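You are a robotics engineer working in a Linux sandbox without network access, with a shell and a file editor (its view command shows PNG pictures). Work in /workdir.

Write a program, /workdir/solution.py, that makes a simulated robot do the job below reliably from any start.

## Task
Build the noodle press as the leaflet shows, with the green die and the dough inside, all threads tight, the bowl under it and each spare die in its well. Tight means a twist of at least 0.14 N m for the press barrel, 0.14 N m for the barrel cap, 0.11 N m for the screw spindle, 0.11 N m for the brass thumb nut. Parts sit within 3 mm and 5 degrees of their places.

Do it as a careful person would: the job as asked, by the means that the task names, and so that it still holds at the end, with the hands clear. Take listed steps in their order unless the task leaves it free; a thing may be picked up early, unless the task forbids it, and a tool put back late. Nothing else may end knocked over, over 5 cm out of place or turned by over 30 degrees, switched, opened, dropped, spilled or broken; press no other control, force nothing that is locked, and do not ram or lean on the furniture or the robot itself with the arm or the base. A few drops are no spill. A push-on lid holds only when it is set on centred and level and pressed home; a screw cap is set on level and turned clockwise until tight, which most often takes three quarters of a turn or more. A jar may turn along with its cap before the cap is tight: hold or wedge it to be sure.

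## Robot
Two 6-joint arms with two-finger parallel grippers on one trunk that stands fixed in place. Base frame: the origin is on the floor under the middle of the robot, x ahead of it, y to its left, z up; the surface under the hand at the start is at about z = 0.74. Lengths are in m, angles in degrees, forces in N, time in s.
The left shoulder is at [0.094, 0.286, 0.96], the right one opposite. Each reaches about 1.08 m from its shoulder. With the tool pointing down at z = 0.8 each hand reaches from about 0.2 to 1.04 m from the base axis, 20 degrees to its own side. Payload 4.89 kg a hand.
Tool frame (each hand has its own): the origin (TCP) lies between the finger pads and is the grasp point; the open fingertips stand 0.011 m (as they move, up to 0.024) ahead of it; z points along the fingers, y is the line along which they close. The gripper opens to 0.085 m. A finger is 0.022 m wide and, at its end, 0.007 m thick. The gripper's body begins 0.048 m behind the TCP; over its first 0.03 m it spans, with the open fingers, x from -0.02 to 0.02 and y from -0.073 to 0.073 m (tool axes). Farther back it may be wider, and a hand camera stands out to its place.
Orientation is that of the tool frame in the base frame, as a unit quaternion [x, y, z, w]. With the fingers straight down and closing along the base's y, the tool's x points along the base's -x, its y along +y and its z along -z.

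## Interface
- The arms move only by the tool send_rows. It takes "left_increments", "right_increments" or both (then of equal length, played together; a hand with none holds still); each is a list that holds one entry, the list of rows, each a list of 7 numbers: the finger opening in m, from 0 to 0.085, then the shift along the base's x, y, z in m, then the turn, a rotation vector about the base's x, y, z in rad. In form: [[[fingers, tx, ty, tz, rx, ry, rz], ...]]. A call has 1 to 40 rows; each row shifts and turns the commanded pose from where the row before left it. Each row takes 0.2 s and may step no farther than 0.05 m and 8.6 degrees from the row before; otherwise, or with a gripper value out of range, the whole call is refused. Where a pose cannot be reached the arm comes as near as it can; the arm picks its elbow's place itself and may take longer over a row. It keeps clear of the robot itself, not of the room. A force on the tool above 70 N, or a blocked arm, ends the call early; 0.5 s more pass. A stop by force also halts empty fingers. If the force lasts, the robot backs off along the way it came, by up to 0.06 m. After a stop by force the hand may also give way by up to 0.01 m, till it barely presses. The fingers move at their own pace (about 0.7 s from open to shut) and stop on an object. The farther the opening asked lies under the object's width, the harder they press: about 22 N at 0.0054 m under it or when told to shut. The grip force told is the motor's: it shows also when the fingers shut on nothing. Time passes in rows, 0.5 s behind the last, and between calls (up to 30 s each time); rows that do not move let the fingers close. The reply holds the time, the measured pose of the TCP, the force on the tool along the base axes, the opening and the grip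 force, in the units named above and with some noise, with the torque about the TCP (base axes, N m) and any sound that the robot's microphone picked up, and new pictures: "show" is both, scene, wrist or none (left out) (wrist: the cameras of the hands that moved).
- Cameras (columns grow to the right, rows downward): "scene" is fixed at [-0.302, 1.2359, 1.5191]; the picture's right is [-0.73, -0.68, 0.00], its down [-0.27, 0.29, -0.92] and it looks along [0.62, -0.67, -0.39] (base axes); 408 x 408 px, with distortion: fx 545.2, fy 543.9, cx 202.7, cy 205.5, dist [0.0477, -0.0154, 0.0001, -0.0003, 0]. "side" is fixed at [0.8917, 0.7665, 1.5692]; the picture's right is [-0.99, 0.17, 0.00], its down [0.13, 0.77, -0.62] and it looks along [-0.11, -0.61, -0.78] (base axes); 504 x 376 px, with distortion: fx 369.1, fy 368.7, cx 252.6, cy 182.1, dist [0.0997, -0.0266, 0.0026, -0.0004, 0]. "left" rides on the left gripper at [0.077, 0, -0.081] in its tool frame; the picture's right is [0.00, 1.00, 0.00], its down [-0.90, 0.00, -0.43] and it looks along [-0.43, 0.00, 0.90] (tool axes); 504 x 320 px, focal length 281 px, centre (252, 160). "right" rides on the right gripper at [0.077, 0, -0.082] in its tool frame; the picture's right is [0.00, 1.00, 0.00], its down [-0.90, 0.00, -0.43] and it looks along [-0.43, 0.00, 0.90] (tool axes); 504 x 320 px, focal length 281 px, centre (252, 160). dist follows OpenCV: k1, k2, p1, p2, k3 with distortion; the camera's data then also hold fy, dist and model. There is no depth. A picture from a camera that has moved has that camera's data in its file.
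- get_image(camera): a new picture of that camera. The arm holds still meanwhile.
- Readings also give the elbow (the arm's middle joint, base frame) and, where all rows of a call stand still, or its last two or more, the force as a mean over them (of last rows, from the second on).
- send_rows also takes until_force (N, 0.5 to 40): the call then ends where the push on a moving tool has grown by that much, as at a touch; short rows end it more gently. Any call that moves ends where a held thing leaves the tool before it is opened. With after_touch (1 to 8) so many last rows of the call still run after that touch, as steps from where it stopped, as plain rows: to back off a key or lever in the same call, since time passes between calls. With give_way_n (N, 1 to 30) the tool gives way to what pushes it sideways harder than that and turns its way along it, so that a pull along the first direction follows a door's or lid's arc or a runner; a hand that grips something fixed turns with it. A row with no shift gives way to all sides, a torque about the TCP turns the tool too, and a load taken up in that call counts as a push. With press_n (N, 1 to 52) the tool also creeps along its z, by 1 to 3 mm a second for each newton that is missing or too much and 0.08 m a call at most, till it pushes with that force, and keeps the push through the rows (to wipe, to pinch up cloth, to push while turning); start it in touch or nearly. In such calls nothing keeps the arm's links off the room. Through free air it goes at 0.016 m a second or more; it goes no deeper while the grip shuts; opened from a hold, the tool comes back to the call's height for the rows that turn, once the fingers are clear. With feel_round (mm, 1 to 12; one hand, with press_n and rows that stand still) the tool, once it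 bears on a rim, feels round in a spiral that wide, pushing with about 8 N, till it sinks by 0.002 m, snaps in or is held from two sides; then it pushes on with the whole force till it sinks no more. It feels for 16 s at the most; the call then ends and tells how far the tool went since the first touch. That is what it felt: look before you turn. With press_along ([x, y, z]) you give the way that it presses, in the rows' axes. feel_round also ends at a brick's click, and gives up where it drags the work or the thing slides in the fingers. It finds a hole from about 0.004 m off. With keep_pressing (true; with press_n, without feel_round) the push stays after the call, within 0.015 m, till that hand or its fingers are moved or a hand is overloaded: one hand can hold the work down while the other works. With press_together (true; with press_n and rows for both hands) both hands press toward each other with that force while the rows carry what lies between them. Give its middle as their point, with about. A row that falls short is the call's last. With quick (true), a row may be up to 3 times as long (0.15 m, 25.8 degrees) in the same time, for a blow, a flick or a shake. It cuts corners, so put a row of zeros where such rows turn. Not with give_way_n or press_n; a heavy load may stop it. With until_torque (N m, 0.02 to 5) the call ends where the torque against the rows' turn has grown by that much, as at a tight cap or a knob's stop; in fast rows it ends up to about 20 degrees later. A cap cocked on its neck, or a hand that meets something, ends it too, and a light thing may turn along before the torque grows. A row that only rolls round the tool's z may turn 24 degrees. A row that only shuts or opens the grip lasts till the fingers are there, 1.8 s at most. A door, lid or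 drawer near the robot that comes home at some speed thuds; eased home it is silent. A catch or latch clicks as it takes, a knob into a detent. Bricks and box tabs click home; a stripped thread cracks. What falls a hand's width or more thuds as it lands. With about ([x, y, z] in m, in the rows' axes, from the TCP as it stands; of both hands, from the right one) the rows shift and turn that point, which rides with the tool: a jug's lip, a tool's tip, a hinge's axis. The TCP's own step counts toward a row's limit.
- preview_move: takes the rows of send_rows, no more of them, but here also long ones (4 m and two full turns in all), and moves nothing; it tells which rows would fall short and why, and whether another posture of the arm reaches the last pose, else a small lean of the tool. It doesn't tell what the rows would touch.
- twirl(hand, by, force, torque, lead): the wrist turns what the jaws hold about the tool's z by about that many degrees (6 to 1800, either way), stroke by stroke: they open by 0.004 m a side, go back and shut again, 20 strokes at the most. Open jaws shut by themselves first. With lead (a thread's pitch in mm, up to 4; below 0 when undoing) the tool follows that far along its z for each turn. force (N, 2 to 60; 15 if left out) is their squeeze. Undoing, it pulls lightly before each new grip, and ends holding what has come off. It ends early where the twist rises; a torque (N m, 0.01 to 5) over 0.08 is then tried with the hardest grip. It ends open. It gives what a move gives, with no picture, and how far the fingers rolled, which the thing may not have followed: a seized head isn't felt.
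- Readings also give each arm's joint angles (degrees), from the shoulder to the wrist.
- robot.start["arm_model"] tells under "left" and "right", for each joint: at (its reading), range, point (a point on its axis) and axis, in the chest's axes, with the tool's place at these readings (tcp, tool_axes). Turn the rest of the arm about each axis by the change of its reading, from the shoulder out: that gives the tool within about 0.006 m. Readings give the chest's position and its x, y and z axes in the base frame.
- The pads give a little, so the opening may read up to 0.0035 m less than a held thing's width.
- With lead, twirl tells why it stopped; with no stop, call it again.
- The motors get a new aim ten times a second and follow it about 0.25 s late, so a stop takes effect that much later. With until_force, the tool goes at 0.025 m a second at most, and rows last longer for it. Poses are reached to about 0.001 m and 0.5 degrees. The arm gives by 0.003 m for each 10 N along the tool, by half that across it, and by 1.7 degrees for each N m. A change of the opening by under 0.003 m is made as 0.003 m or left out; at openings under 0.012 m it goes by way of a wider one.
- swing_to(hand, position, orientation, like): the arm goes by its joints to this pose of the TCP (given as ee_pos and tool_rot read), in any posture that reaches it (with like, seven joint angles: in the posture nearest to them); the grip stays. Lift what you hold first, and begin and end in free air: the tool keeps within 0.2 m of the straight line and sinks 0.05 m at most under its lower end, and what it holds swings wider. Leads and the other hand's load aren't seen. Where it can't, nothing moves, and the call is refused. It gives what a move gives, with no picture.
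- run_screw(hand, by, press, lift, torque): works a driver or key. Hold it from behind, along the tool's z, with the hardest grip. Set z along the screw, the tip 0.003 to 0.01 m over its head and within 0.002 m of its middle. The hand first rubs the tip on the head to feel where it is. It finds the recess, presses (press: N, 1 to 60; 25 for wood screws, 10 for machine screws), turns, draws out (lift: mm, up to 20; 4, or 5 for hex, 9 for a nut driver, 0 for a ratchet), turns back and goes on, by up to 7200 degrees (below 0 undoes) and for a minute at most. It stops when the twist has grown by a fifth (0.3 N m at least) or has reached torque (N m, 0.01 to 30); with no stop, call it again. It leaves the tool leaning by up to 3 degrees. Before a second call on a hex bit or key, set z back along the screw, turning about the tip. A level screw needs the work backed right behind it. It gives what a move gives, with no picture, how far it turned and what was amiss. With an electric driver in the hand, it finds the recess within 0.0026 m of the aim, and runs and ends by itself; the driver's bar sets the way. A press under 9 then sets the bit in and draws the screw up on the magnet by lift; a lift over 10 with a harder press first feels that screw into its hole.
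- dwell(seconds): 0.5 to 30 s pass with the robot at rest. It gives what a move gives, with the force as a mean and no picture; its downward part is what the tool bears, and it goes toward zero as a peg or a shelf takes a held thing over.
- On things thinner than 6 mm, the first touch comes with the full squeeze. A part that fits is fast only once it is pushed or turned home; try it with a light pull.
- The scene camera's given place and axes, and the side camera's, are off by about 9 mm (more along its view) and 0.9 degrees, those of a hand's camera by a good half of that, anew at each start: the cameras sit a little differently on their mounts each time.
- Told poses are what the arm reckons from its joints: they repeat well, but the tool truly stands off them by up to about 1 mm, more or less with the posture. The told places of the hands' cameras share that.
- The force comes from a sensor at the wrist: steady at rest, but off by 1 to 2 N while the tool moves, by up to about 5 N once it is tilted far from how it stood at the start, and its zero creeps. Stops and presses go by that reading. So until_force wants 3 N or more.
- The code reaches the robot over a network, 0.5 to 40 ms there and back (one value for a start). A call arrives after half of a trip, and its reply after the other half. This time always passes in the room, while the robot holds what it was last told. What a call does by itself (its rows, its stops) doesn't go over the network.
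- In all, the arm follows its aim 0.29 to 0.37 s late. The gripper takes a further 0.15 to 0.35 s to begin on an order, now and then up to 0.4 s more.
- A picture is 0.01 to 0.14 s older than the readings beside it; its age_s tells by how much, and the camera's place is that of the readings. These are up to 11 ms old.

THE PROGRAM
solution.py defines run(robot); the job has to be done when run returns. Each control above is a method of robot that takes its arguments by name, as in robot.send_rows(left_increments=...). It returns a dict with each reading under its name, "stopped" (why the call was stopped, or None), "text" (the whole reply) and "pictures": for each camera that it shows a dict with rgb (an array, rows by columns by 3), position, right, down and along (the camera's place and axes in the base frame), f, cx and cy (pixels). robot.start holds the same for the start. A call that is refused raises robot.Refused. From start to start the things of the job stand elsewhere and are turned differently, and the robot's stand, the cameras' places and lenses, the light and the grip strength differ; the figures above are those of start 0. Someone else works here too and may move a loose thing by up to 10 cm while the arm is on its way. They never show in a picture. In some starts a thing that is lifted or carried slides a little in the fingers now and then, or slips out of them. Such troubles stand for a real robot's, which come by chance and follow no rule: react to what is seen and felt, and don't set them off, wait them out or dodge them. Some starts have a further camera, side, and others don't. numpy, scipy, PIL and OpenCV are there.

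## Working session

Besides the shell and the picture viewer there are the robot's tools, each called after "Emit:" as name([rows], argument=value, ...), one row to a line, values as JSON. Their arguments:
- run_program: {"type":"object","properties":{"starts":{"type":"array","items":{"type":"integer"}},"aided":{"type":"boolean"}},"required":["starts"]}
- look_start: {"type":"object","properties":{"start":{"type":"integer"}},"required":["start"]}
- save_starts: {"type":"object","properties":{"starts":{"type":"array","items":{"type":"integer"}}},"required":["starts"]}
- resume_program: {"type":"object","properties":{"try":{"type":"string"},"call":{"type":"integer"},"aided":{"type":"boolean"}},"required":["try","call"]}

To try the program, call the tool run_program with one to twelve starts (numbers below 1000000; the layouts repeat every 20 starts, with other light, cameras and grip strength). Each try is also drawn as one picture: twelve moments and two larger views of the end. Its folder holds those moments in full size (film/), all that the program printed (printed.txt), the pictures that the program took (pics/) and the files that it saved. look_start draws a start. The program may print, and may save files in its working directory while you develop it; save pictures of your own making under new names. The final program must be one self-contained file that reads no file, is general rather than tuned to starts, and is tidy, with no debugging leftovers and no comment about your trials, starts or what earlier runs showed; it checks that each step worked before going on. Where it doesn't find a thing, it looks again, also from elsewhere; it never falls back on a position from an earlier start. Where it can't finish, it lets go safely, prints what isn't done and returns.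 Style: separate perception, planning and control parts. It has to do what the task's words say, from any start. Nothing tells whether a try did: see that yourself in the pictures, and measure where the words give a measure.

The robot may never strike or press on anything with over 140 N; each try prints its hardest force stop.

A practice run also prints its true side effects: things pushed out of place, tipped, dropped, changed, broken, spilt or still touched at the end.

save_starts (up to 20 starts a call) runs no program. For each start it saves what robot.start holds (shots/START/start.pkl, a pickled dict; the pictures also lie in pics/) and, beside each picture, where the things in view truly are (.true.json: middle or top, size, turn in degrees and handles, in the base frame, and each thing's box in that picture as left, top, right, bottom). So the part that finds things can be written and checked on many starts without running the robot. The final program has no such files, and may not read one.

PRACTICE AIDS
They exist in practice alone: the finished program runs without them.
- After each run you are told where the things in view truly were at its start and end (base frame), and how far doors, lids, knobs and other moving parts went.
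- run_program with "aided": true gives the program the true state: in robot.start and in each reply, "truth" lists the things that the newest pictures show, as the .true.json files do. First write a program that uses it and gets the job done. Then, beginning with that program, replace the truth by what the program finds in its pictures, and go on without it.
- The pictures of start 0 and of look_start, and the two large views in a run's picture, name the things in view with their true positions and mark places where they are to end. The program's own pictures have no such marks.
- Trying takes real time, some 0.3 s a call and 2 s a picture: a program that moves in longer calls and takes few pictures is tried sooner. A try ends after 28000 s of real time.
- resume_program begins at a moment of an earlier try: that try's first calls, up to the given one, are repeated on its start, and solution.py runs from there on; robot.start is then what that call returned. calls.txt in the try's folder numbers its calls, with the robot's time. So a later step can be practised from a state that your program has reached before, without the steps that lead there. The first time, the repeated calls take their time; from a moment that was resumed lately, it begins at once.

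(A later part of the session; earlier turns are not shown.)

```bash
cd /workdir && cat src/50_kinematics.py src/55_room.py src/60_plan.py
```

```text
# ----------------------------------------------------------------------------
# Planning: what an arm can reach
# ----------------------------------------------------------------------------
class Kinematics:
    """Closed-form inverse kinematics of one arm, elbow up, from the model that the robot gives."""
    STRAIGHTEST_ELBOW = 5.0
    ROLL_LIMIT = 168.0

    def __init__(self, model, chest):
        points = np.array(model['point']) + chest
        self.base = np.array([*points[0, :2], points[1, 2]])
        across = unit(model['axis'][1])
        in_plane = points - np.outer(points @ across, across)
        self.upper_arm = np.linalg.norm(in_plane[3] - in_plane[1])
        self.forearm = np.linalg.norm(in_plane[4] - in_plane[3])
        self.wrist = abs((points[6] - points[4]) @ unit(model['axis'][5]))
        self.hand = abs((np.array(model['tcp']) + chest - points[5]) @ unit(model['axis'][6]))
        self.offset = (points[6] - self.base) @ across
        self.ranges = np.array(model['range'])

    def solve(self, tools):
        """For tool poses (n, 4, 4): whether each is reached, the last joint's roll, and the arm's skeleton."""
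        fingers = tools[:, :3, 2]
        wrist = tools[:, :3, 3] - self.hand * fingers
        spoke = (wrist - self.base)[:, :2]
        span = np.maximum(np.linalg.norm(spoke, axis=1), abs(self.offset) + 0.01)
        azimuth = np.arctan2(spoke[:, 1], spoke[:, 0]) - np.arcsin(self.offset / span)
        outward = np.c_[np.cos(azimuth), np.sin(azimuth), np.zeros(len(tools))]
        across = np.cross(UP, outward)
        link = unit(np.cross(fingers, across))
        knuckle = wrist - self.wrist * link
        reach, rise = np.sum((knuckle - self.base) * outward, axis=1), knuckle[:, 2] - self.base[2]
        a, b = self.upper_arm, self.forearm
        bend = np.arccos(np.clip((reach ** 2 + rise ** 2 - a * a - b * b) / (2 * a * b), -1, 1))
        shoulder = np.arctan2(reach, rise) - np.arctan2(b * np.sin(bend), a + b * np.cos(bend))
        pitch = np.degrees(shoulder + bend - np.arctan2(np.sum(link * outward, axis=1), link[:, 2])) + 90
        roll = np.degrees(np.arctan2(np.sum(tools[:, :3, 1] * -link, axis=1), np.sum(tools[:, :3, 0] * -link, axis=1)))
        reached = ((np.degrees(bend) > self.STRAIGHTEST_ELBOW) & (np.degrees(bend) < self.ranges[3, 1] - 6)
                   & (pitch > self.ranges[4, 0] + 8) & (pitch < self.ranges[4, 1] - 8) & (reach > 0.08)
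                   & (np.abs(roll) < self.ROLL_LIMIT) & (np.abs(np.sum(fingers * across, axis=1)) < 0.9))
        elbow = self.base + a * (np.sin(shoulder)[:, None] * outward + np.cos(shoulder)[:, None] * UP)
        side = np.sign(self.offset) * across
        skeleton = [elbow, knuckle - self.offset * across - 0.015 * side, knuckle + 0.015 * side,
                    wrist + 0.015 * link, wrist + 0.13 * fingers]
        return reached, roll, np.stack(skeleton, axis=1)

    def reaches(self, *tools):
        return bool(self.solve(np.array(tools))[0].all())

    def roll(self, tool):
        return float(self.solve(tool[None])[1][0])

    def outward(self, point):
        """The bearing of the arm's plane when the tool stands upright at point."""
        spoke = (point - self.base)[:2]
        return bearing(spoke) - np.degrees(np.arcsin(self.offset / max(np.linalg.norm(spoke), 0.2)))


# ----------------------------------------------------------------------------
# Planning: the room round a hand, and routes through it
# ----------------------------------------------------------------------------
FAR = 0.05
HAND_BOXES = [((-20, -73, -78), (20, 73, -56)), ((-38, -38, -140), (38, 38, -80)),
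              ((30, -19, -118), (99, 19, -84)), ((-58, -22, -123), (-33, 22, -82))]
ARM_RADIUS = 0.06


@lru_cache(maxsize=None)
def hand_surface(opening):
    """Points on the hand, in the tool frame, and the extra room that each of them needs."""
    groups = []
    for index, (depth, outline) in enumerate(finger_pieces(opening)):
        spacing, extra = (4.0, 0.0) if index < 2 else (10.0, 2.0)
        corners = np.array(outline)
        border = np.vstack([np.linspace(a, b, int(np.linalg.norm(b - a) / spacing) + 1, endpoint=False)
                            for a, b in zip(corners, np.roll(corners, 1, axis=0))])
        points = [(x, side * y, z) for x in steps(depth, 1.9 * spacing) for y, z in border for side in (-1, 1)]
        groups.append((np.array(points), extra))
    for low, high in HAND_BOXES:
        points = lattice(*(np.linspace(a, b, int((b - a) / 18) + 2) for a, b in zip(low, high)))
        groups.append((points[(np.isclose(points, low) | np.isclose(points, high)).any(axis=1)], 4.0))
    return (np.vstack([points for points, _ in groups]) * MM,
            np.concatenate([np.full(len(points), extra) for points, extra in groups]) * MM)


@dataclass
class Load:
    """A thing between the fingers."""
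    thing: Thing
    in_hand: np.ndarray     # its pose in the tool frame
    origin: np.ndarray      # its pose before it was taken
    imprint: Imprint
    slid: bool = False
    refusals: int = 0       # how often putting it down has failed

    def surface(self):
        points = self.thing.shape.corners
        return apply(self.in_hand, points[::len(points) // 150 + 1])


def posture_of(tool, kinematics):
    """A tool pose as position, swing of the fingers from straight down, and yaw within the wrist's range."""
    swing = unit(np.cross(-UP, tool[:3, 2])) * np.radians(angle_between(-UP, tool[:3, 2]))
    yaw, outward = bearing(-Rotation.from_rotvec(-swing).apply(tool[:3, 0])), kinematics.outward(tool[:3, 3])
    return np.r_[tool[:3, 3], swing, outward + wrap(yaw - outward)]


def sweep(first, last, stride):
    """Tool poses from one posture to another, at most stride and 8 degrees apart, easing in and out."""
    change = last - first
    strides = max(np.linalg.norm(change[:3]) / stride, (np.degrees(np.linalg.norm(change[3:6])) + abs(change[6])) / 8)
    speeds = np.ones(int(strides) + 3 if strides > 0.3 else 1)
    speeds[[0, -1]] = 0.5
    postures = first + np.outer(np.cumsum(speeds) / speeds.sum(), change)
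    return [pose(p[:3], Rotation.from_rotvec(p[3:6]).as_matrix() @ tool_axes(p[6])) for p in postures]


class Workspace:
    """Tells how near one arm comes to the things of the scene, and finds it a clear way."""
    CEILING = 0.40

    def __init__(self, side, kinematics, scene):
        self.side, self.kinematics, self.scene = side, kinematics, scene
        self.sign = 1 if side == 'left' else -1

    def distances(self, points, without=()):
        """How far the points are from the table and the things, counted up to FAR beyond an arm's radius."""
        distances = np.minimum(points[..., 2] - self.scene.table, FAR + ARM_RADIUS)
        low, high = points.reshape(-1, 3).min(axis=0), points.reshape(-1, 3).max(axis=0)
        for thing, place in self.scene.places.items():
            middle, reach = thing.middle(place), thing.shape.radius + FAR + ARM_RADIUS
            if thing not in without and np.linalg.norm(np.clip(middle, low, high) - middle) < reach:
                near = np.linalg.norm(points - middle, axis=-1) < thing.shape.radius + distances
                distances[near] = np.minimum(distances[near], thing.shape.distance(apply(inverse(place), points[near])))
        return distances

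    def reached(self, tools):
        return self.kinematics.solve(tools)[0] & (self.sign * tools[:, 1, 3] > -0.3)

    def gaps(self, tools, opening, without=(), load=None):
        """For each tool pose, the free room at points all over the hand, the arm and the load."""
        points, extra = hand_surface(round(opening, 3))
        if load:
            carried = load.surface()
            points, extra = np.vstack([points, carried]), np.r_[extra, np.zeros(len(carried))]
            without = (*without, load.thing)
        joints = self.kinematics.solve(tools)[2]
        limbs = np.concatenate([joints[:, :-1] + f * np.diff(joints, axis=1) for f in np.linspace(0.2, 1, 5)], axis=1)
        cloud = np.concatenate([points @ tools[:, :3, :3].transpose(0, 2, 1) + tools[:, None, :3, 3], limbs], axis=1)
        return np.minimum(self.distances(cloud, without) - np.r_[extra, np.full(limbs.shape[1], ARM_RADIUS)], FAR)

    def room(self, tools, opening, without=(), load=None):
        """The least gap over some tool poses; negative where one of them is out of reach."""
        tools = np.array(tools)
        return float(self.gaps(tools, opening, without, load).min()) if self.reached(tools).all() else -1.0

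    def line(self, start, goal, stride):
        return sweep(posture_of(start, self.kinematics), posture_of(goal, self.kinematics), stride)

    def lifted(self, tool, height):
        """The pose at that height over this one, drawn toward the shoulder as far as the reach demands."""
        inward = unit((self.kinematics.base - tool[:3, 3]) * [1, 1, 0])
        poses = np.array([shifted(tool, max(height - tool[2, 3], 0) * UP + pull * inward)
                          for pull in np.arange(0, 0.2, 0.015)])
        return poses[self.reached(poses).argmax()]

    def cruising_height(self, start, goal, load):
        """The TCP's height at which the hand passes over all that stands near its way, but for the leaflet."""
        way = np.linspace(start[:2, 3], goal[:2, 3], 12)
        tops = [apply(place, thing.shape.corners)[:, 2].max() for thing, place in self.scene.places.items()
                if thing is not LEAFLET and not (load and thing is load.thing)
                and np.linalg.norm(way - thing.middle(place)[:2], axis=1).min() < thing.shape.radius + 0.15]
        hanging = [0.025] + [-(load.surface() @ tool[2, :3]).min() for tool in (start, goal) if load]
        return max([self.scene.table + 0.04, *tops]) + 0.025 + max(hanging)

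    def route(self, start, goal, opening, load=None):
        """Tool poses that lead up, across and down to the goal clear of everything, or None."""
        stride = 0.03 if load else 0.045
        ends = [float(self.gaps(tool[None], opening, load=load).min()) for tool in (start, goal)]
        lowest = min(start[2, 3], goal[2, 3])
        cruise = max(self.cruising_height(start, goal, load), lowest)
        heights = [cruise, *np.arange(cruise + 0.03, self.scene.table + self.CEILING, 0.03),
                   *np.arange(cruise - 0.02, lowest - 0.02, -0.02)]
        for margin, height in itertools.product((0.022, 0.012, 0.004), heights):
            over_start, over_goal = self.lifted(start, height), self.lifted(goal, height)
            legs = [(start, over_start, min(ends[0] - 2 * MM, margin)), (over_start, over_goal, margin),
                    (over_goal, goal, min(ends[1] - 2 * MM, margin))]
            if all(self.passable(a, b, opening, load, needed) for a, b, needed in legs):
                return [tool for a, b, _ in legs if not np.allclose(a, b) for tool in self.line(a, b, stride)]
        return None

    def passable(self, start, goal, opening, load, needed):
        """Whether the straight way is clear and, once the arm is well within its range, stays there."""
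        tools = np.array([start, *self.line(start, goal, 0.012)])
        reached, rolls = self.reached(tools), self.kinematics.solve(tools)[1]
        return np.allclose(start, goal) or (
            (reached[:-1] <= reached[1:]).all() and np.abs(np.diff(rolls)).max() < 40
            and self.gaps(tools[1:], opening, load=load).min() >= needed)

    def hover(self, tool, opening):
        """The pose on the fingers' line of approach from which the camera has a good view of their goal."""
        poses = [shifted(tool, -distance * tool[:3, 2]) for distance in np.arange(0.02, 0.061, 0.005)]
        clear = list(itertools.takewhile(lambda p: self.room([p], opening) > 1.5 * MM, poses))
        return (clear or poses[:1])[-1]

    def vantage(self, point, distance, slant, yaw, opening, load=None):
        """A tool pose from which the camera looks down at a point at about that slant and yaw, or None."""
        for more, turned in itertools.product((0, 12, 25, -12), (0, 45, -45, 90, -90, 135, -135)):
            axes = tool_axes(self.kinematics.outward(point) + wrap(yaw + turned), slant + more - 25.5)
            tool = pose(point - axes @ (CAMERA_AT + distance * CAMERA_ALONG), axes)
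            if self.room([tool], opening, load=load) > 0.025:
                return tool
        return None


# ----------------------------------------------------------------------------
# Planning: how to take a thing and by which legs to bring it to its berth
# ----------------------------------------------------------------------------
PUSH_OPENING = 0.06


@dataclass(eq=False)
class Grip:
    tool: np.ndarray        # the tool's pose in the thing's frame
    width: float
    ajar: float             # the opening with which the fingers come and go
    cost: float = 0.0


def grip_at(tips, axes, width, cost=0.0, slack=12 * MM):
    """The grip that brings the middle between the fingertips' ends to the point tips."""
    return Grip(pose(np.array(tips) - fingertip_reach(width) * axes[:, 2], axes), width, width + slack, cost)


@lru_cache(maxsize=None)
def grips_of(thing):
    """The ways to hold a thing, the best first. The first is the one from straight above."""
    if thing is STAND:
        return [grip_at(np.array([18, 0, 76]) * MM, turn('y', lean) @ tool_axes(yaw), 60 * MM, lean / 30)
                for lean in (0, 15, 30) for yaw in (0, 180)]
    if thing is BOWL:
        return [grip_at((0, -52 * MM, 28 * MM), turn('x', 9.5) @ turn('y', lean) @ tool_axes(yaw), thing.width,
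                        abs(lean) / 30, slack=16 * MM) for lean in (0, 15, -15, 30, -30) for yaw in (0, 180)]
    grips = [grip_at(thing.tips * UP, tool_axes(45 if thing is WHEEL else 0), thing.width, slack=11 * MM)]
    for (width, height), lean, depth in itertools.product(thing.waists, (15, 28, 42, 52, 65, 90, 115, 132), (10, 6, 3)):
        for axes in (tool_axes(0, lean), tool_axes(0, -lean)):
            cost = 0.5 + min(lean, 52) / 50 + lean / 400 + (10 - depth) / 8
            grips.append(grip_at((height * UP + depth * axes[:, 2]) * MM, axes, width * MM, cost))
    return sorted(grips, key=lambda grip: grip.cost)


@dataclass(eq=False)
class Berth:
    """A place to which a thing can be brought, with its way there from free air."""
    way: list               # poses in the support's frame
    support: Thing = None   # what it rests on, if not the table
    from_above: bool = False

    def poses(self, scene):
        return [scene.places[self.support] @ place for place in self.way] if self.support else self.way


@dataclass
class Stance:
    """One arm's hold on a thing at one place. The spin turns the hold about the thing's axis."""
    space: Workspace
    grip: Grip
    spin: float
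    cost: float

    def tool(self, place, in_hand=None):
        return place @ pose(rotation=turn('z', self.spin)) @ (self.grip.tool if in_hand is None else inverse(in_hand))


@dataclass
class Leg:
    pick: Stance
    berth: Berth


def backed(tool, distance):
    return shifted(tool, -distance * tool[:3, 2])


def table_berth(place):
    return Berth([raised(place, 0.025), place])


HOLDER_BERTH = Berth([pose(40 * MM * UP), pose(5 * MM * UP)], HOLDER)


class Planner:
    """Chooses arm and grip for a thing and, where no single leg will do, a place to put it down in between."""
    STEEPEST_LEAN = 68

    def __init__(self, scene, spaces):
        self.scene, self.spaces = scene, spaces

    def stance(self, space, thing, grip, way, in_hand=None, now=None):
        """The best spin for a hand that holds the thing all along a way and lets go at its end, or None."""
        spins = np.arange(0, 360, thing.period or 15)
        holds = np.array([Stance(space, grip, spin, 0).tool(np.eye(4), in_hand) for spin in spins])
        tools = way[-1] @ holds
        beyond = pose(2 * MM * unit((way[-1][:3, 3] - space.kinematics.base) * [1, 1, 0]))
        phases = ([(place @ holds, grip.width) for place in reversed(way)]
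                  + [(tools @ pose(-distance * UP), grip.ajar) for distance in (0, 0.01, 0.022)])
        fit = -tools[:, 2, 2] > np.cos(np.radians(self.STEEPEST_LEAN))
        costs = (np.abs(space.kinematics.solve(tools)[1]) / 150) ** 4 + 1.5 * (1 + tools[:, 2, 2])
        if now is not None:
            costs += 0.3 * (np.linalg.norm(tools[:, :3, :3] - now[:3, :3], axis=(1, 2)) > 0.18)
        for poses, _ in phases:
            if fit.any():
                fit &= space.reached(poses) & space.reached(beyond @ poses)
        for poses, opening in phases:
            if fit.any():
                gaps = space.gaps(poses[fit], opening, (thing,))
                costs[fit] += (np.clip(1 - gaps / 0.014, 0, 1) ** 3).sum(axis=1) / 25
                fit[fit] = gaps.min(axis=1) > 0.8 * MM
        if not fit.any() or self.in_own_way(thing, grip):
            return None
        best = np.flatnonzero(fit)[costs[fit].argmin()]
        stretch = np.linalg.norm((tools[best, :3, 3] - space.kinematics.base)[:2])
        return Stance(space, grip, float(spins[best]), float(costs[best] + stretch))

    @staticmethod
    @lru_cache(maxsize=None)
    def in_own_way(thing, grip):
        """Whether the open hand would touch the very thing that it comes for."""
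        points = hand_surface(round(grip.ajar, 3))[0]
        return min(thing.shape.distance(apply(backed(grip.tool, d), points)).min() for d in (0, 0.01, 0.02)) < 0

    def picks(self, thing, place, grips):
        """For each grip and arm that can take the thing at this place, the stance."""
        for grip, space in itertools.product(grips, self.spaces):
            stance = self.stance(space, thing, grip, [raised(place, 0.02), place])
            if stance:
                yield stance

    def loose(self, but):
        return {other: place for other, place in self.scene.places.items()
                if other not in (but, STAND, *self.scene.mounted)}

    def admits(self, berth, thing):
        """Whether the thing passes all loose things on its way into the berth."""
        points = np.vstack([apply(place, thing.shape.filling[::5]) for place in berth.poses(self.scene)])
        return all(other.shape.distance(apply(inverse(place), points)).min() > 4 * MM
                   for other, place in self.loose(thing).items() if other is not berth.support)

    def best_leg(self, thing, picks, berths):
        best, least = None, np.inf
        berths = [berth for berth in berths if self.admits(berth, thing)]
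        for (rank, berth), pick in itertools.product(enumerate(berths), picks):
            cost = pick.cost + pick.grip.cost + 0.4 * rank
            if cost < least and (not berth.from_above or pick.grip is grips_of(thing)[0]):
                drop = self.stance(pick.space, thing, pick.grip, berth.poses(self.scene))
                if drop and cost + drop.cost < least:
                    best, least = Leg(pick, berth), cost + drop.cost
        return best

    def direct_leg(self, thing, place, berths):
        grips = grips_of(thing)[:1] if berths[0].from_above else grips_of(thing)
        return self.best_leg(thing, list(self.picks(thing, place, grips)), berths)

    def free_spots(self, thing, near):
        """Points of the table with room for the thing and a hand, apart from each other, the handiest first."""
        spots = lattice(np.arange(0.40, 0.84, 0.02), steps(0.46, 0.02), [self.scene.table])
        room = np.full(len(spots), 0.1)
        for other, place in self.scene.places.items():
            for height in (0.004, 0.015, 0.03) if other is not thing else ():
                room = np.minimum(room, other.shape.distance(apply(inverse(place), spots + height * UP)))
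        cells = np.round((spots[:, :2] - MAP_CORNER) / MAP_CELL).astype(int)
        inland = cv2.distanceTransform(self.scene.top, cv2.DIST_L2, 3)[cells[:, 1], cells[:, 0]] * MAP_CELL
        costs = np.linalg.norm(spots - near, axis=1) + np.abs(spots[:, 0] - 0.6) - 5 * room
        chosen = []
        for spot in (spots[i] for i in np.argsort(costs) if room[i] > thing.shape.radius + 0.015 and inland[i] > 0.1):
            if all(np.linalg.norm(spot - other) > 0.09 for other in chosen):
                chosen.append(spot)
        return chosen[:8]

    def upright_stops(self, thing, near):
        if thing is SPINDLE:
            return [HOLDER_BERTH] if HOLDER in self.scene.places else []
        yaws = (0, 30, 60) if thing.period else (0,)
        return [table_berth(pose(spot, turn('z', yaw))) for spot in self.free_spots(thing, near) for yaw in yaws]

    def lying_stops(self, thing, near):
        return [table_berth(shifted(resting_pose(thing, 'lying', yaw), spot))
                for spot in (self.free_spots(thing, near) if thing.lying else ()) for yaw in (180, 135, 225, 90, 270)]

    def next_leg(self, thing, berths):
        """The first leg of the shortest chain that ends in one of the berths, or None."""
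        place = self.scene.places[thing]
        leg = self.direct_leg(thing, place, berths)
        if leg:
            return leg
        picks = sorted(self.picks(thing, place, grips_of(thing)), key=lambda pick: pick.cost + pick.grip.cost)
        uprights = [stop for stop in self.upright_stops(thing, place[:3, 3])
                    if self.direct_leg(thing, stop.poses(self.scene)[-1], berths)]
        for stop in uprights:
            leg = self.best_leg(thing, picks, [stop])
            if leg:
                return leg
        for stop in self.lying_stops(thing, place[:3, 3]) if uprights else ():
            leg = self.best_leg(thing, picks, [stop])
            if leg and self.direct_leg(thing, stop.way[-1], uprights[:2]):
                return leg
        return None

    def clearing(self, thing, berths):
        """The part that most crowds a thing or its way in, with stops well away from both; or None."""
        places = [self.scene.places[thing], berths[0].poses(self.scene)[0]]
        middles = np.array([thing.middle(place) for place in places])
        gaps = {other: other.shape.distance(apply(inverse(place), middles)).min()
                for other, place in self.loose(thing).items() if other.width}
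        if not gaps or min(gaps.values()) > thing.shape.radius + 0.06:
            return None
        other = min(gaps, key=gaps.get)
        near = self.scene.places[other][:3, 3]
        stops = self.lying_stops(other, near) if other in LIE_AT_FIRST else self.upright_stops(other, near)
        return other, [stop for stop in stops if min(level_distance(stop.way[-1], place) for place in places) > 0.16]

    def stop_for(self, space, load, grip, near):
        """A berth in which a thing that is in hand can be put down as it was found, or None."""
        uprights, lyings = self.upright_stops(load.thing, near), self.lying_stops(load.thing, near)
        stops = [stop for stop in (uprights + lyings if load.origin[2, 2] > 0.5 else lyings + uprights)
                 if self.stance(space, load.thing, grip, stop.poses(self.scene), load.in_hand)]
        return stops[3 * load.refusals % len(stops)] if stops else None

    def reaches_top(self, stand, spare):
        """Whether a hand gets over the finished press, with that much to spare, if the stand is at this place."""
        top = apply(stand, np.array([*COLLAR_AT, 313]) * MM)
        return any(arm.reaches(pose(top + spare * unit((top - arm.base) * [1, 1, 0]), tool_axes(arm.outward(top))))
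                   for arm in (space.kinematics for space in self.spaces))

    def nearer_stand(self):
        """Where the stand is too far away: the shortest free slide that brings it into reach, as a berth."""
        place = self.scene.places[STAND]
        slides = itertools.product(np.arange(0.01, 0.11, 0.01), (180, 150, 210, 125, 235))
        for distance, way in () if self.reaches_top(place, 4 * MM) else slides:
            berth = Berth([shifted(place, part * distance * heading(way)) for part in (0.5, 1)])
            if self.reaches_top(berth.way[-1], 0.012) and self.direct_leg(STAND, place, [berth]):
                return berth
        return None

    def bowl_push(self, spaces):
        """An arm and its tool poses for pushing the bowl against the pins with both fingers, or None."""
        start = apply(inverse(self.scene.places[STAND]), self.scene.places[BOWL][:3, 3])[1] / MM - 10
        leans = sorted(itertools.product(steps(24, 6), repeat=2), key=lambda pair: np.abs(pair).sum())
        for (first, last), space, yaw in itertools.product(leans, spaces, (90, 270)):
            tools = []
            for y, lean in np.linspace((start, first), (3, last), int((3 - start) / 1.5) + 1):
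                axes = turn('x', lean) @ tool_axes(yaw)
                touch = self.scene.on_stand((COLLAR_AT[0], y - 56), 63)
                tools.append(touch @ backed(pose(rotation=axes), fingertip_reach(PUSH_OPENING) - 15 * MM))
            if space.room([raised(tools[0], 0.03), *tools[::3], tools[-1]], PUSH_OPENING, (BOWL,)) > 1.5 * MM:
                return space, tools
        return None
```

```bash
cd /workdir && cat src/65_leaflet.py src/70_arm.py src/80_fitter.py
```

```text
# ----------------------------------------------------------------------------
# Planning: the leaflet's steps. Heights are those of a part's foot over the table, in millimetres
# ----------------------------------------------------------------------------
@dataclass
class Step:
    thing: Thing
    fitting: str            # how the part goes home
    at: tuple               # where on the stand
    entry: float            # from here it comes straight down
    touch: float            # here it first bears on the press, or is let go
    home: float
    pitch: float = 0.0

    def spot(self, height, y=0.0, yaw=0.0):
        return pose(np.array([self.at[0], self.at[1] + y, height]) * MM, turn('z', yaw))

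    def place(self, scene):
        return scene.places[STAND] @ self.spot(self.home)

    def is_near_home(self, scene):
        """Whether the part is over its place or, if it slides in, on the board in line with it."""
        if self.thing not in scene.places:
            return False
        x, y, z = (inverse(self.place(scene)) @ scene.places[self.thing])[:3, 3] / MM
        if self.fitting == 'slide':
            return abs(x) < 12 and -70 < y < 5 and abs(z) < 10
        return np.hypot(x, y) < 6 and -5 < z < self.entry - self.home + 5

    @property
    def leeway(self):
        """How the part can be off its place after it has been fitted."""
        if self.touch == self.home:
            return Leeway(0.02 if self.fitting == 'slide' else 5 * MM)
        return Leeway(1 * MM, self.thing.period / 2, lift=0.012)

    def accepts(self, home, place):
        too_high = max(4.5, (self.touch - self.home) / 2) * MM
        return level_distance(home, place) < 2.6 * MM and abs(place[2, 3] - home[2, 3]) < too_high

    @cached_property
    def berths(self):
        if self.fitting == 'slide':
            return [Berth([self.spot(self.entry + 30, -93), self.spot(self.entry, -93), self.spot(self.entry, stop),
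                           self.spot(self.home, stop)], STAND) for stop in (-25, -35, -45, -55)]
        lowest = self.touch if self.fitting == 'feed' else self.home
        yaw = -KEY_TURN if self.fitting == 'key' else 0
        return [Berth([self.spot(self.entry), self.spot(lowest, yaw=yaw)], STAND, from_above=True)]


KEY_TURN = 110              # the most that the wheel is turned to find its square
STEPS = [*(Step(die, 'set', WELLS_AT[die.name], 34, 16, 16) for die in SPARE_DIES),
         Step(BOWL, 'slide', COLLAR_AT, 27, 20, 20),
         Step(GREEN_DIE, 'set', COLLAR_AT, 114, 97, 97),
         Step(BARREL, 'screw', COLLAR_AT, 124, 98.3, 89, pitch=3),
         Step(DOUGH, 'feed', COLLAR_AT, 194, 158, 109),
         Step(PISTON, 'feed', COLLAR_AT, 194, 166.6, 151),
         Step(CAP, 'screw', COLLAR_AT, 194, 178.4, 169, pitch=3),
         Step(SPINDLE, 'screw', COLLAR_AT, 207, 192.8, 181, pitch=4),
         Step(WHEEL, 'key', COLLAR_AT, 279, 257, 247.7),
         Step(NUT, 'screw', COLLAR_AT, 278, 267.8, 260, pitch=1.3)]


# ----------------------------------------------------------------------------
# Control: one arm and its hand
# ----------------------------------------------------------------------------
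class Mishap(Exception):
    """A move or a check went wrong. The job looks again and tries anew."""


class Arm:
    """Sends rows to one arm and keeps its commanded pose, which every row builds on."""
    ROWS_PER_CALL = 40
    ROW_DECIMALS = 4        # the robot rounds a row's numbers to this

    def __init__(self, robot, space):
        self.robot, self.space, self.side = robot, space, space.side
        self.camera = Camera()
        self.load, self.grip = None, None
        self.read(robot.start)
        self.aim, self.jaws = self.pose.copy(), min(self.opening, FULLY_OPEN)
        self.free_wrench = self.wrench

    def read(self, reply):
        self.pose = pose(reply[self.side + '_ee_pos'], Rotation.from_quat(reply[self.side + '_tool_rot']).as_matrix())
        self.wrench = np.r_[reply[self.side + '_ft_force'], reply[self.side + '_torque']]
        self.opening, self.squeeze = reply[self.side + '_opening'], reply[self.side + '_finger_force']
        return reply.get('stopped')

    @property
    def felt(self):
        """The force and the torque on the tool, counted from when it last stood in free air."""
        return self.wrench - self.free_wrench

    def call(self, control, **arguments):
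        try:
            return getattr(self.robot, control)(**arguments)
        except self.robot.Refused as refusal:
            raise Mishap(f'the robot refused: {refusal}') from refusal

    def picture(self):
        picture = self.call('get_image', camera=self.side)['pictures'][self.side]
        return View(picture, self.camera, self.pose, self.opening)

    def rows_to(self, poses):
        """The rows that lead through the poses, each with the commanded pose that it ends in."""
        aim = self.aim
        for target in poses:
            shift, rotation = target[:3, 3] - aim[:3, 3], rotation_between(aim, target)
            count = int(max(np.linalg.norm(shift) / 0.049, np.linalg.norm(rotation) / np.radians(8.5))) + 1
            step = np.round(np.r_[shift, rotation] / count, self.ROW_DECIMALS)
            for _ in range(count):
                aim = pose(aim[:3, 3] + step[:3], twist(step)[:3, :3] @ aim[:3, :3])
                yield [float(self.jaws), *step.tolist()], aim

    def send(self, poses, **options):
        """Runs through the poses. Returns why the robot stopped early, or None."""
        plan = list(self.rows_to(poses))
        for first in range(0, len(plan), self.ROWS_PER_CALL):
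            rows, aims = zip(*plan[first:first + self.ROWS_PER_CALL])
            stopped = self.read(self.call('send_rows', **{self.side + '_increments': [list(rows)]}, **options))
            self.aim = self.pose.copy() if stopped or 'press_n' in options else aims[-1]
            if stopped:
                return stopped
        return None

    def carry(self, poses, **options):
        """Like send, but minds the load. A soft one may lose touch for a moment and still be held."""
        for _ in range(4):
            stopped = self.send(poses, **options)
            alarm = bool(stopped) and 'left the tool' in stopped
            if self.load and (alarm or not self.load.thing.squash) and not self.holds(self.load, self.grip):
                raise Mishap(f'the {self.load.thing.name} left the fingers')
            if not alarm:
                return stopped
            poses = poses[int(np.argmin([np.linalg.norm((tool - self.pose) * [1, 1, 1, 5]) for tool in poses])):]
        raise Mishap(f'the {self.side} hand keeps losing touch')

    def holds(self, load, grip):
        """Whether the fingers are on the load. Of a soft one only a picture tells that."""
        if load.thing.squash:
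            return load.imprint.slide(self.picture()) is not None
        return abs(self.opening - grip.width) < 2.4 * MM and self.squeeze > 3

    def follow(self, poses, within=2 * MM):
        """Runs through free air and comes to rest at the last pose. What is missing then is made up for."""
        goal = poses[-1]
        for _ in range(3):
            stopped = self.carry([*poses, goal])
            self.aim, self.free_wrench, poses = self.pose.copy(), self.wrench, [goal]
            if stopped or np.linalg.norm(self.wrench[:3]) > 12:
                raise Mishap(f'the {self.side} arm met something' + (f': {stopped}' if stopped else ''))
            if separation(self.pose, goal) < within:
                return
        if separation(self.pose, goal) > 4 * MM:
            raise Mishap(f'the {self.side} arm fell short')

    def glide(self, goal, stride=0.015, within=2 * MM):
        self.follow(self.space.line(self.aim, goal, stride), within)

    def travel(self, goal):
        """Goes to the goal by a way that is clear of all known things. A load goes the last bit by feel."""
        width = self.grip.width if self.load else max(self.opening, self.jaws)
        route = self.space.route(self.aim, goal, width, self.load)
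        if route is None:
            raise Mishap(f'the {self.side} arm has no clear way')
        if self.load and len(route) > 2:
            self.follow(route[:-2], within=0.01)
            if self.probe(route[-2:], 8.0):
                raise Mishap(f'the {self.load.thing.name} met something on its way')
            route = []
        self.follow(route or [goal])

    def probe(self, poses, force):
        """Runs slowly through the poses until the tool touches something. Returns whether it did."""
        return self.carry(poses, until_force=force) is not None

    def feel_toward(self, goal, force=3.0, stride=1.5 * MM):
        return self.probe(self.space.line(self.aim, goal, stride), force)

    def feel_round(self, force, millimetres):
        """Presses down and circles on a rim until the load sinks in."""
        self.carry([self.aim] * 3, press_n=force, feel_round=millimetres, press_along=[0, 0, -1])

    def press(self, force, degrees=0.0):
        """Presses down while turning, and gives way to the side as the last reading asks."""
        sideways = np.clip(self.felt[:3] * [0.12, 0.12, 0], -0.6, 0.6) * MM
        goal = shifted(turned_about(self.aim, self.aim[:3, 3], turn('z', degrees)), sideways)
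        self.carry([goal] * 4, press_n=force)

    def set_jaws(self, opening):
        self.jaws = min(opening, FULLY_OPEN)
        if self.send([self.aim] * 5):
            self.send([self.aim] * 5)

    def shut_on(self, thing, width):
        """Grips firmly or, a soft thing, by a last small step that keeps the fingers from striking it."""
        for opening in (width - thing.squash + 3.3 * MM, width - thing.squash) if thing.squash else (0.0,):
            self.set_jaws(opening)

    def release(self, opening):
        self.load, self.grip = None, None
        self.set_jaws(opening)

    def twirl(self, degrees, pitch, **options):
        """Turns what is between the fingers. Returns how far they rolled and why they stopped."""
        reply = self.call('twirl', hand=self.side, by=int(degrees), force=20, lead=float(np.sign(degrees) * pitch),
                          **options)
        stopped = self.read(reply)
        self.aim, self.jaws = self.pose.copy(), min(self.opening, FULLY_OPEN)
        return abs(reply['fingers rolled']), stopped or ''


class Arms:
    """Both arms. One of them is out over the table at a time; the other waits at its side."""

    def __init__(self, robot, scene):
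        chest = np.array(robot.start['chest position'])
        self.both = [Arm(robot, Workspace(side, Kinematics(robot.start['arm_model'][side], chest), scene))
                     for side in ('left', 'right')]
        self.scene, self.out = scene, self.both[1]

    def park(self, arm):
        arm.travel(pose([0.35, 0.55 * arm.space.sign, self.scene.table + 0.3], tool_axes(0)))

    def use(self, space):
        """Hands over to the arm of that workspace."""
        if self.out.space is not space:
            self.park(self.out)
        self.out = next(arm for arm in self.both if arm.space is space)
        return self.out

    def in_turn(self):
        """Both arms, the one that is out first."""
        return sorted(self.both, key=lambda arm: arm is not self.out)


# ----------------------------------------------------------------------------
# Control: taking parts, carrying them and putting them down
# ----------------------------------------------------------------------------
class Carrier:
    def __init__(self, arms, scene, planner, lookout):
        self.arms, self.scene, self.planner, self.lookout = arms, scene, planner, lookout

    def approach(self, thing, berths):
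        """Hovers over the thing until it is seen where the plan has it. Returns the leg, or None if there is none."""
        for _ in range(5):
            self.lookout.find_lost(thing, *[HOLDER] * (thing is SPINDLE))
            leg, expected = self.planner.next_leg(thing, berths), self.scene.places[thing]
            if leg is None:
                return None
            arm = self.arms.use(leg.pick.space)
            arm.jaws = leg.pick.grip.ajar
            arm.travel(arm.space.hover(leg.pick.tool(expected), arm.jaws))
            self.lookout.look(arm, thing)
            if not self.scene.lost and level_distance(expected, self.scene.places[thing]) < 3.5 * MM:
                return leg
        raise Mishap(f'the {thing.name} is not where it seems to be')

    def reach_for(self, thing, leg):
        """Brings the open fingers from their hover to the thing. Returns the tool's pose for the grip."""
        arm, tool = self.arms.out, leg.pick.tool(self.scene.places[thing])
        arm.glide(backed(tool, min(0.03, np.linalg.norm(arm.aim[:3, 3] - tool[:3, 3]))), within=1 * MM)
        if arm.feel_toward(tool, force=5.0, stride=4 * MM):
            raise Mishap(f'the fingers met something on their way to the {thing.name}')
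        return tool

    def take(self, thing, leg, pitch=0.0):
        """Grips the thing and lifts it a little. Given a pitch, it first undoes the thread on which the thing sits."""
        arm, grip, place, tool = self.arms.out, leg.pick.grip, self.scene.places[thing], self.reach_for(thing, leg)
        in_hand = shifted(inverse(grip.tool), (inverse(arm.pose) @ tool)[:3, 3] * [1, 0, 1])
        for _ in range(3 if pitch else 0):
            if 'off' in arm.twirl(-1080, pitch)[1]:
                break
        arm.shut_on(thing, grip.width)
        load = Load(thing, in_hand, place, Imprint(self.lookout.picture(arm), thing, arm.pose @ in_hand))
        if not thing.squash and not arm.holds(load, grip):
            arm.set_jaws(grip.ajar)
            raise Mishap(f'the fingers missed the {thing.name}')
        arm.load, arm.grip = load, grip
        if arm.feel_toward(raised(arm.aim, 0.02), force=7.0, stride=5 * MM):
            arm.glide(tool)
            self.let_go(place)
            raise Mishap(f'the {thing.name} is stuck')

    def check_hold(self, view, berth):
        """Compares the load with its imprint. One that has slid is fit only for being put down."""
        load = self.arms.out.load
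        slide = load.imprint.slide(view)
        if slide is None and load.thing.squash:
            raise Mishap(f'the {load.thing.name} left the fingers')
        if not load.slid and (slide is None or slide >= (6 if load.thing.squash else 3)):
            load.slid = True
            if berth.support:
                raise Mishap(f'the {load.thing.name} slid in the fingers')

    def hover_over(self, berth):
        """Brings the load, by sight, to where the berth's way begins. Returns the tool's poses along that way."""
        arm = self.arms.out
        for _ in range(6):
            self.lookout.find_lost(berth.support or STAND)
            load, way = self.arms.use(arm.space).load, berth.poses(self.scene)
            stance = self.planner.stance(arm.space, load.thing, arm.grip, way, load.in_hand, arm.aim)
            if stance is None or not self.planner.admits(berth, load.thing):
                raise Mishap(f'the {load.thing.name} cannot be brought in as it is held')
            goal = stance.tool(way[0], load.in_hand)
            if separation(goal, arm.aim) < 0.01:
                arm.glide(goal)
            else:
                arm.travel(goal)
            self.check_hold(self.lookout.look(arm, berth.support), berth)
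            if not self.scene.lost:
                tools = [stance.tool(place, load.in_hand) for place in berth.poses(self.scene)]
                if separation(tools[0], goal) < 2.5 * MM:
                    arm.glide(tools[0], within=0.8 * MM)
                    return tools
        raise Mishap(f'the {arm.load.thing.name} could not be lined up')

    def let_go(self, place):
        """Opens the fingers, enters the part at this place and draws back."""
        arm = self.arms.out
        self.scene.put(arm.load.thing, place)
        arm.release(arm.grip.ajar)
        self.draw_back()

    def draw_back(self):
        arm = self.arms.out
        arm.glide(arm.space.hover(arm.aim, arm.jaws))

    def put_down(self, berth):
        """Puts the load on the table or into the holder."""
        arm = self.arms.out
        arm.load.refusals += 1
        load, tool = arm.load, self.hover_over(berth)[-1]
        lowest = tool[2, 3] - (0.01 if load.slid else 0.0 if load.thing.squash else 3 * MM)
        arm.feel_toward(raised(tool, lowest - tool[2, 3]))
        if berth.support and arm.pose[2, 3] > tool[2, 3] + 0.015:
            arm.feel_round(5, 4)
            arm.feel_toward(raised(arm.aim, lowest - arm.aim[2, 3]))
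        if arm.pose[2, 3] > tool[2, 3] + (0.015 if load.slid else 5 * MM):
            raise Mishap(f'the {load.thing.name} met something before it was down')
        self.let_go(shifted(berth.poses(self.scene)[-1], (arm.pose - tool)[:3, 3] * [1, 1, 0]))

    def make_room(self, thing, berths):
        """Takes away the part that most crowds the thing or its way in."""
        other, stops = self.planner.clearing(thing, berths) or (None, None)
        leg = stops and self.approach(other, stops)
        if not leg:
            raise Mishap(f'there is no way to bring the {thing.name} to its place')
        self.take(other, leg)
        self.put_down(leg.berth)

    def draw_stand_near(self):
        """Slides the stand by its bridge toward the robot, if the top of the press would be out of reach."""
        berth = self.planner.nearer_stand()
        leg = berth and self.approach(STAND, [berth])
        if leg and leg.berth is berth:
            arm, tool = self.arms.out, self.reach_for(STAND, leg)
            arm.set_jaws(0.0)
            arm.feel_toward(leg.pick.tool(berth.way[-1]), force=20.0, stride=2 * MM)
            arm.set_jaws(leg.pick.grip.ajar)
            self.scene.put(STAND, shifted(self.scene.places[STAND], (arm.pose - tool)[:3, 3] * [1, 1, 0]))
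            self.draw_back()
            self.lookout.look(arm, STAND)

    def fetch(self, step):
        """Carries a part, by as many legs as it needs, to over its place. Returns the tool's poses on the way in."""
        for _ in range(6):
            leg = self.approach(step.thing, step.berths)
            if leg is None:
                self.make_room(step.thing, step.berths)
                continue
            self.take(step.thing, leg, step.pitch * step.is_near_home(self.scene))
            if leg.berth in step.berths:
                return self.hover_over(leg.berth)
            self.put_down(leg.berth)
        raise Mishap(f'the {step.thing.name} does not get to its place')

    def free_hands(self):
        """Puts down what a hand still holds."""
        for arm in self.arms.in_turn():
            if arm.load:
                self.lookout.find_lost()
                self.arms.use(arm.space)
                stop = self.planner.stop_for(arm.space, arm.load, arm.grip, arm.pose[:3, 3])
                if stop is None:
                    raise Mishap(f'there is no place to put the {arm.load.thing.name} down')
                self.put_down(stop)

    def recover(self):
        """Notes a part that has left the fingers, and draws the hand out of where it got stuck."""
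        for arm in self.arms.both:
            if arm.load and not arm.holds(arm.load, arm.grip):
                self.scene.put(arm.load.thing, arm.pose @ arm.load.in_hand)
                self.scene.lose(arm.load.thing, arm.load.origin[:3, 3])
                arm.release(arm.grip.ajar)
        arm = self.arms.out
        if arm.space.room([arm.aim], arm.opening, load=arm.load) < 8 * MM:
            away = raised(arm.aim, 0.02) if arm.load else arm.space.hover(arm.aim, arm.jaws)
            arm.feel_toward(away, force=7.0, stride=5 * MM)

    def lay_down(self):
        """Lowers what a hand still holds until it rests on whatever is under it, and lets go."""
        for arm in self.arms.in_turn():
            if arm.load:
                self.arms.out = arm
                lowest = apply(arm.pose, arm.load.surface())[:, 2].min()
                arm.feel_toward(raised(arm.aim, self.scene.table - lowest), stride=4 * MM)
                self.let_go(arm.pose @ arm.load.in_hand)
```

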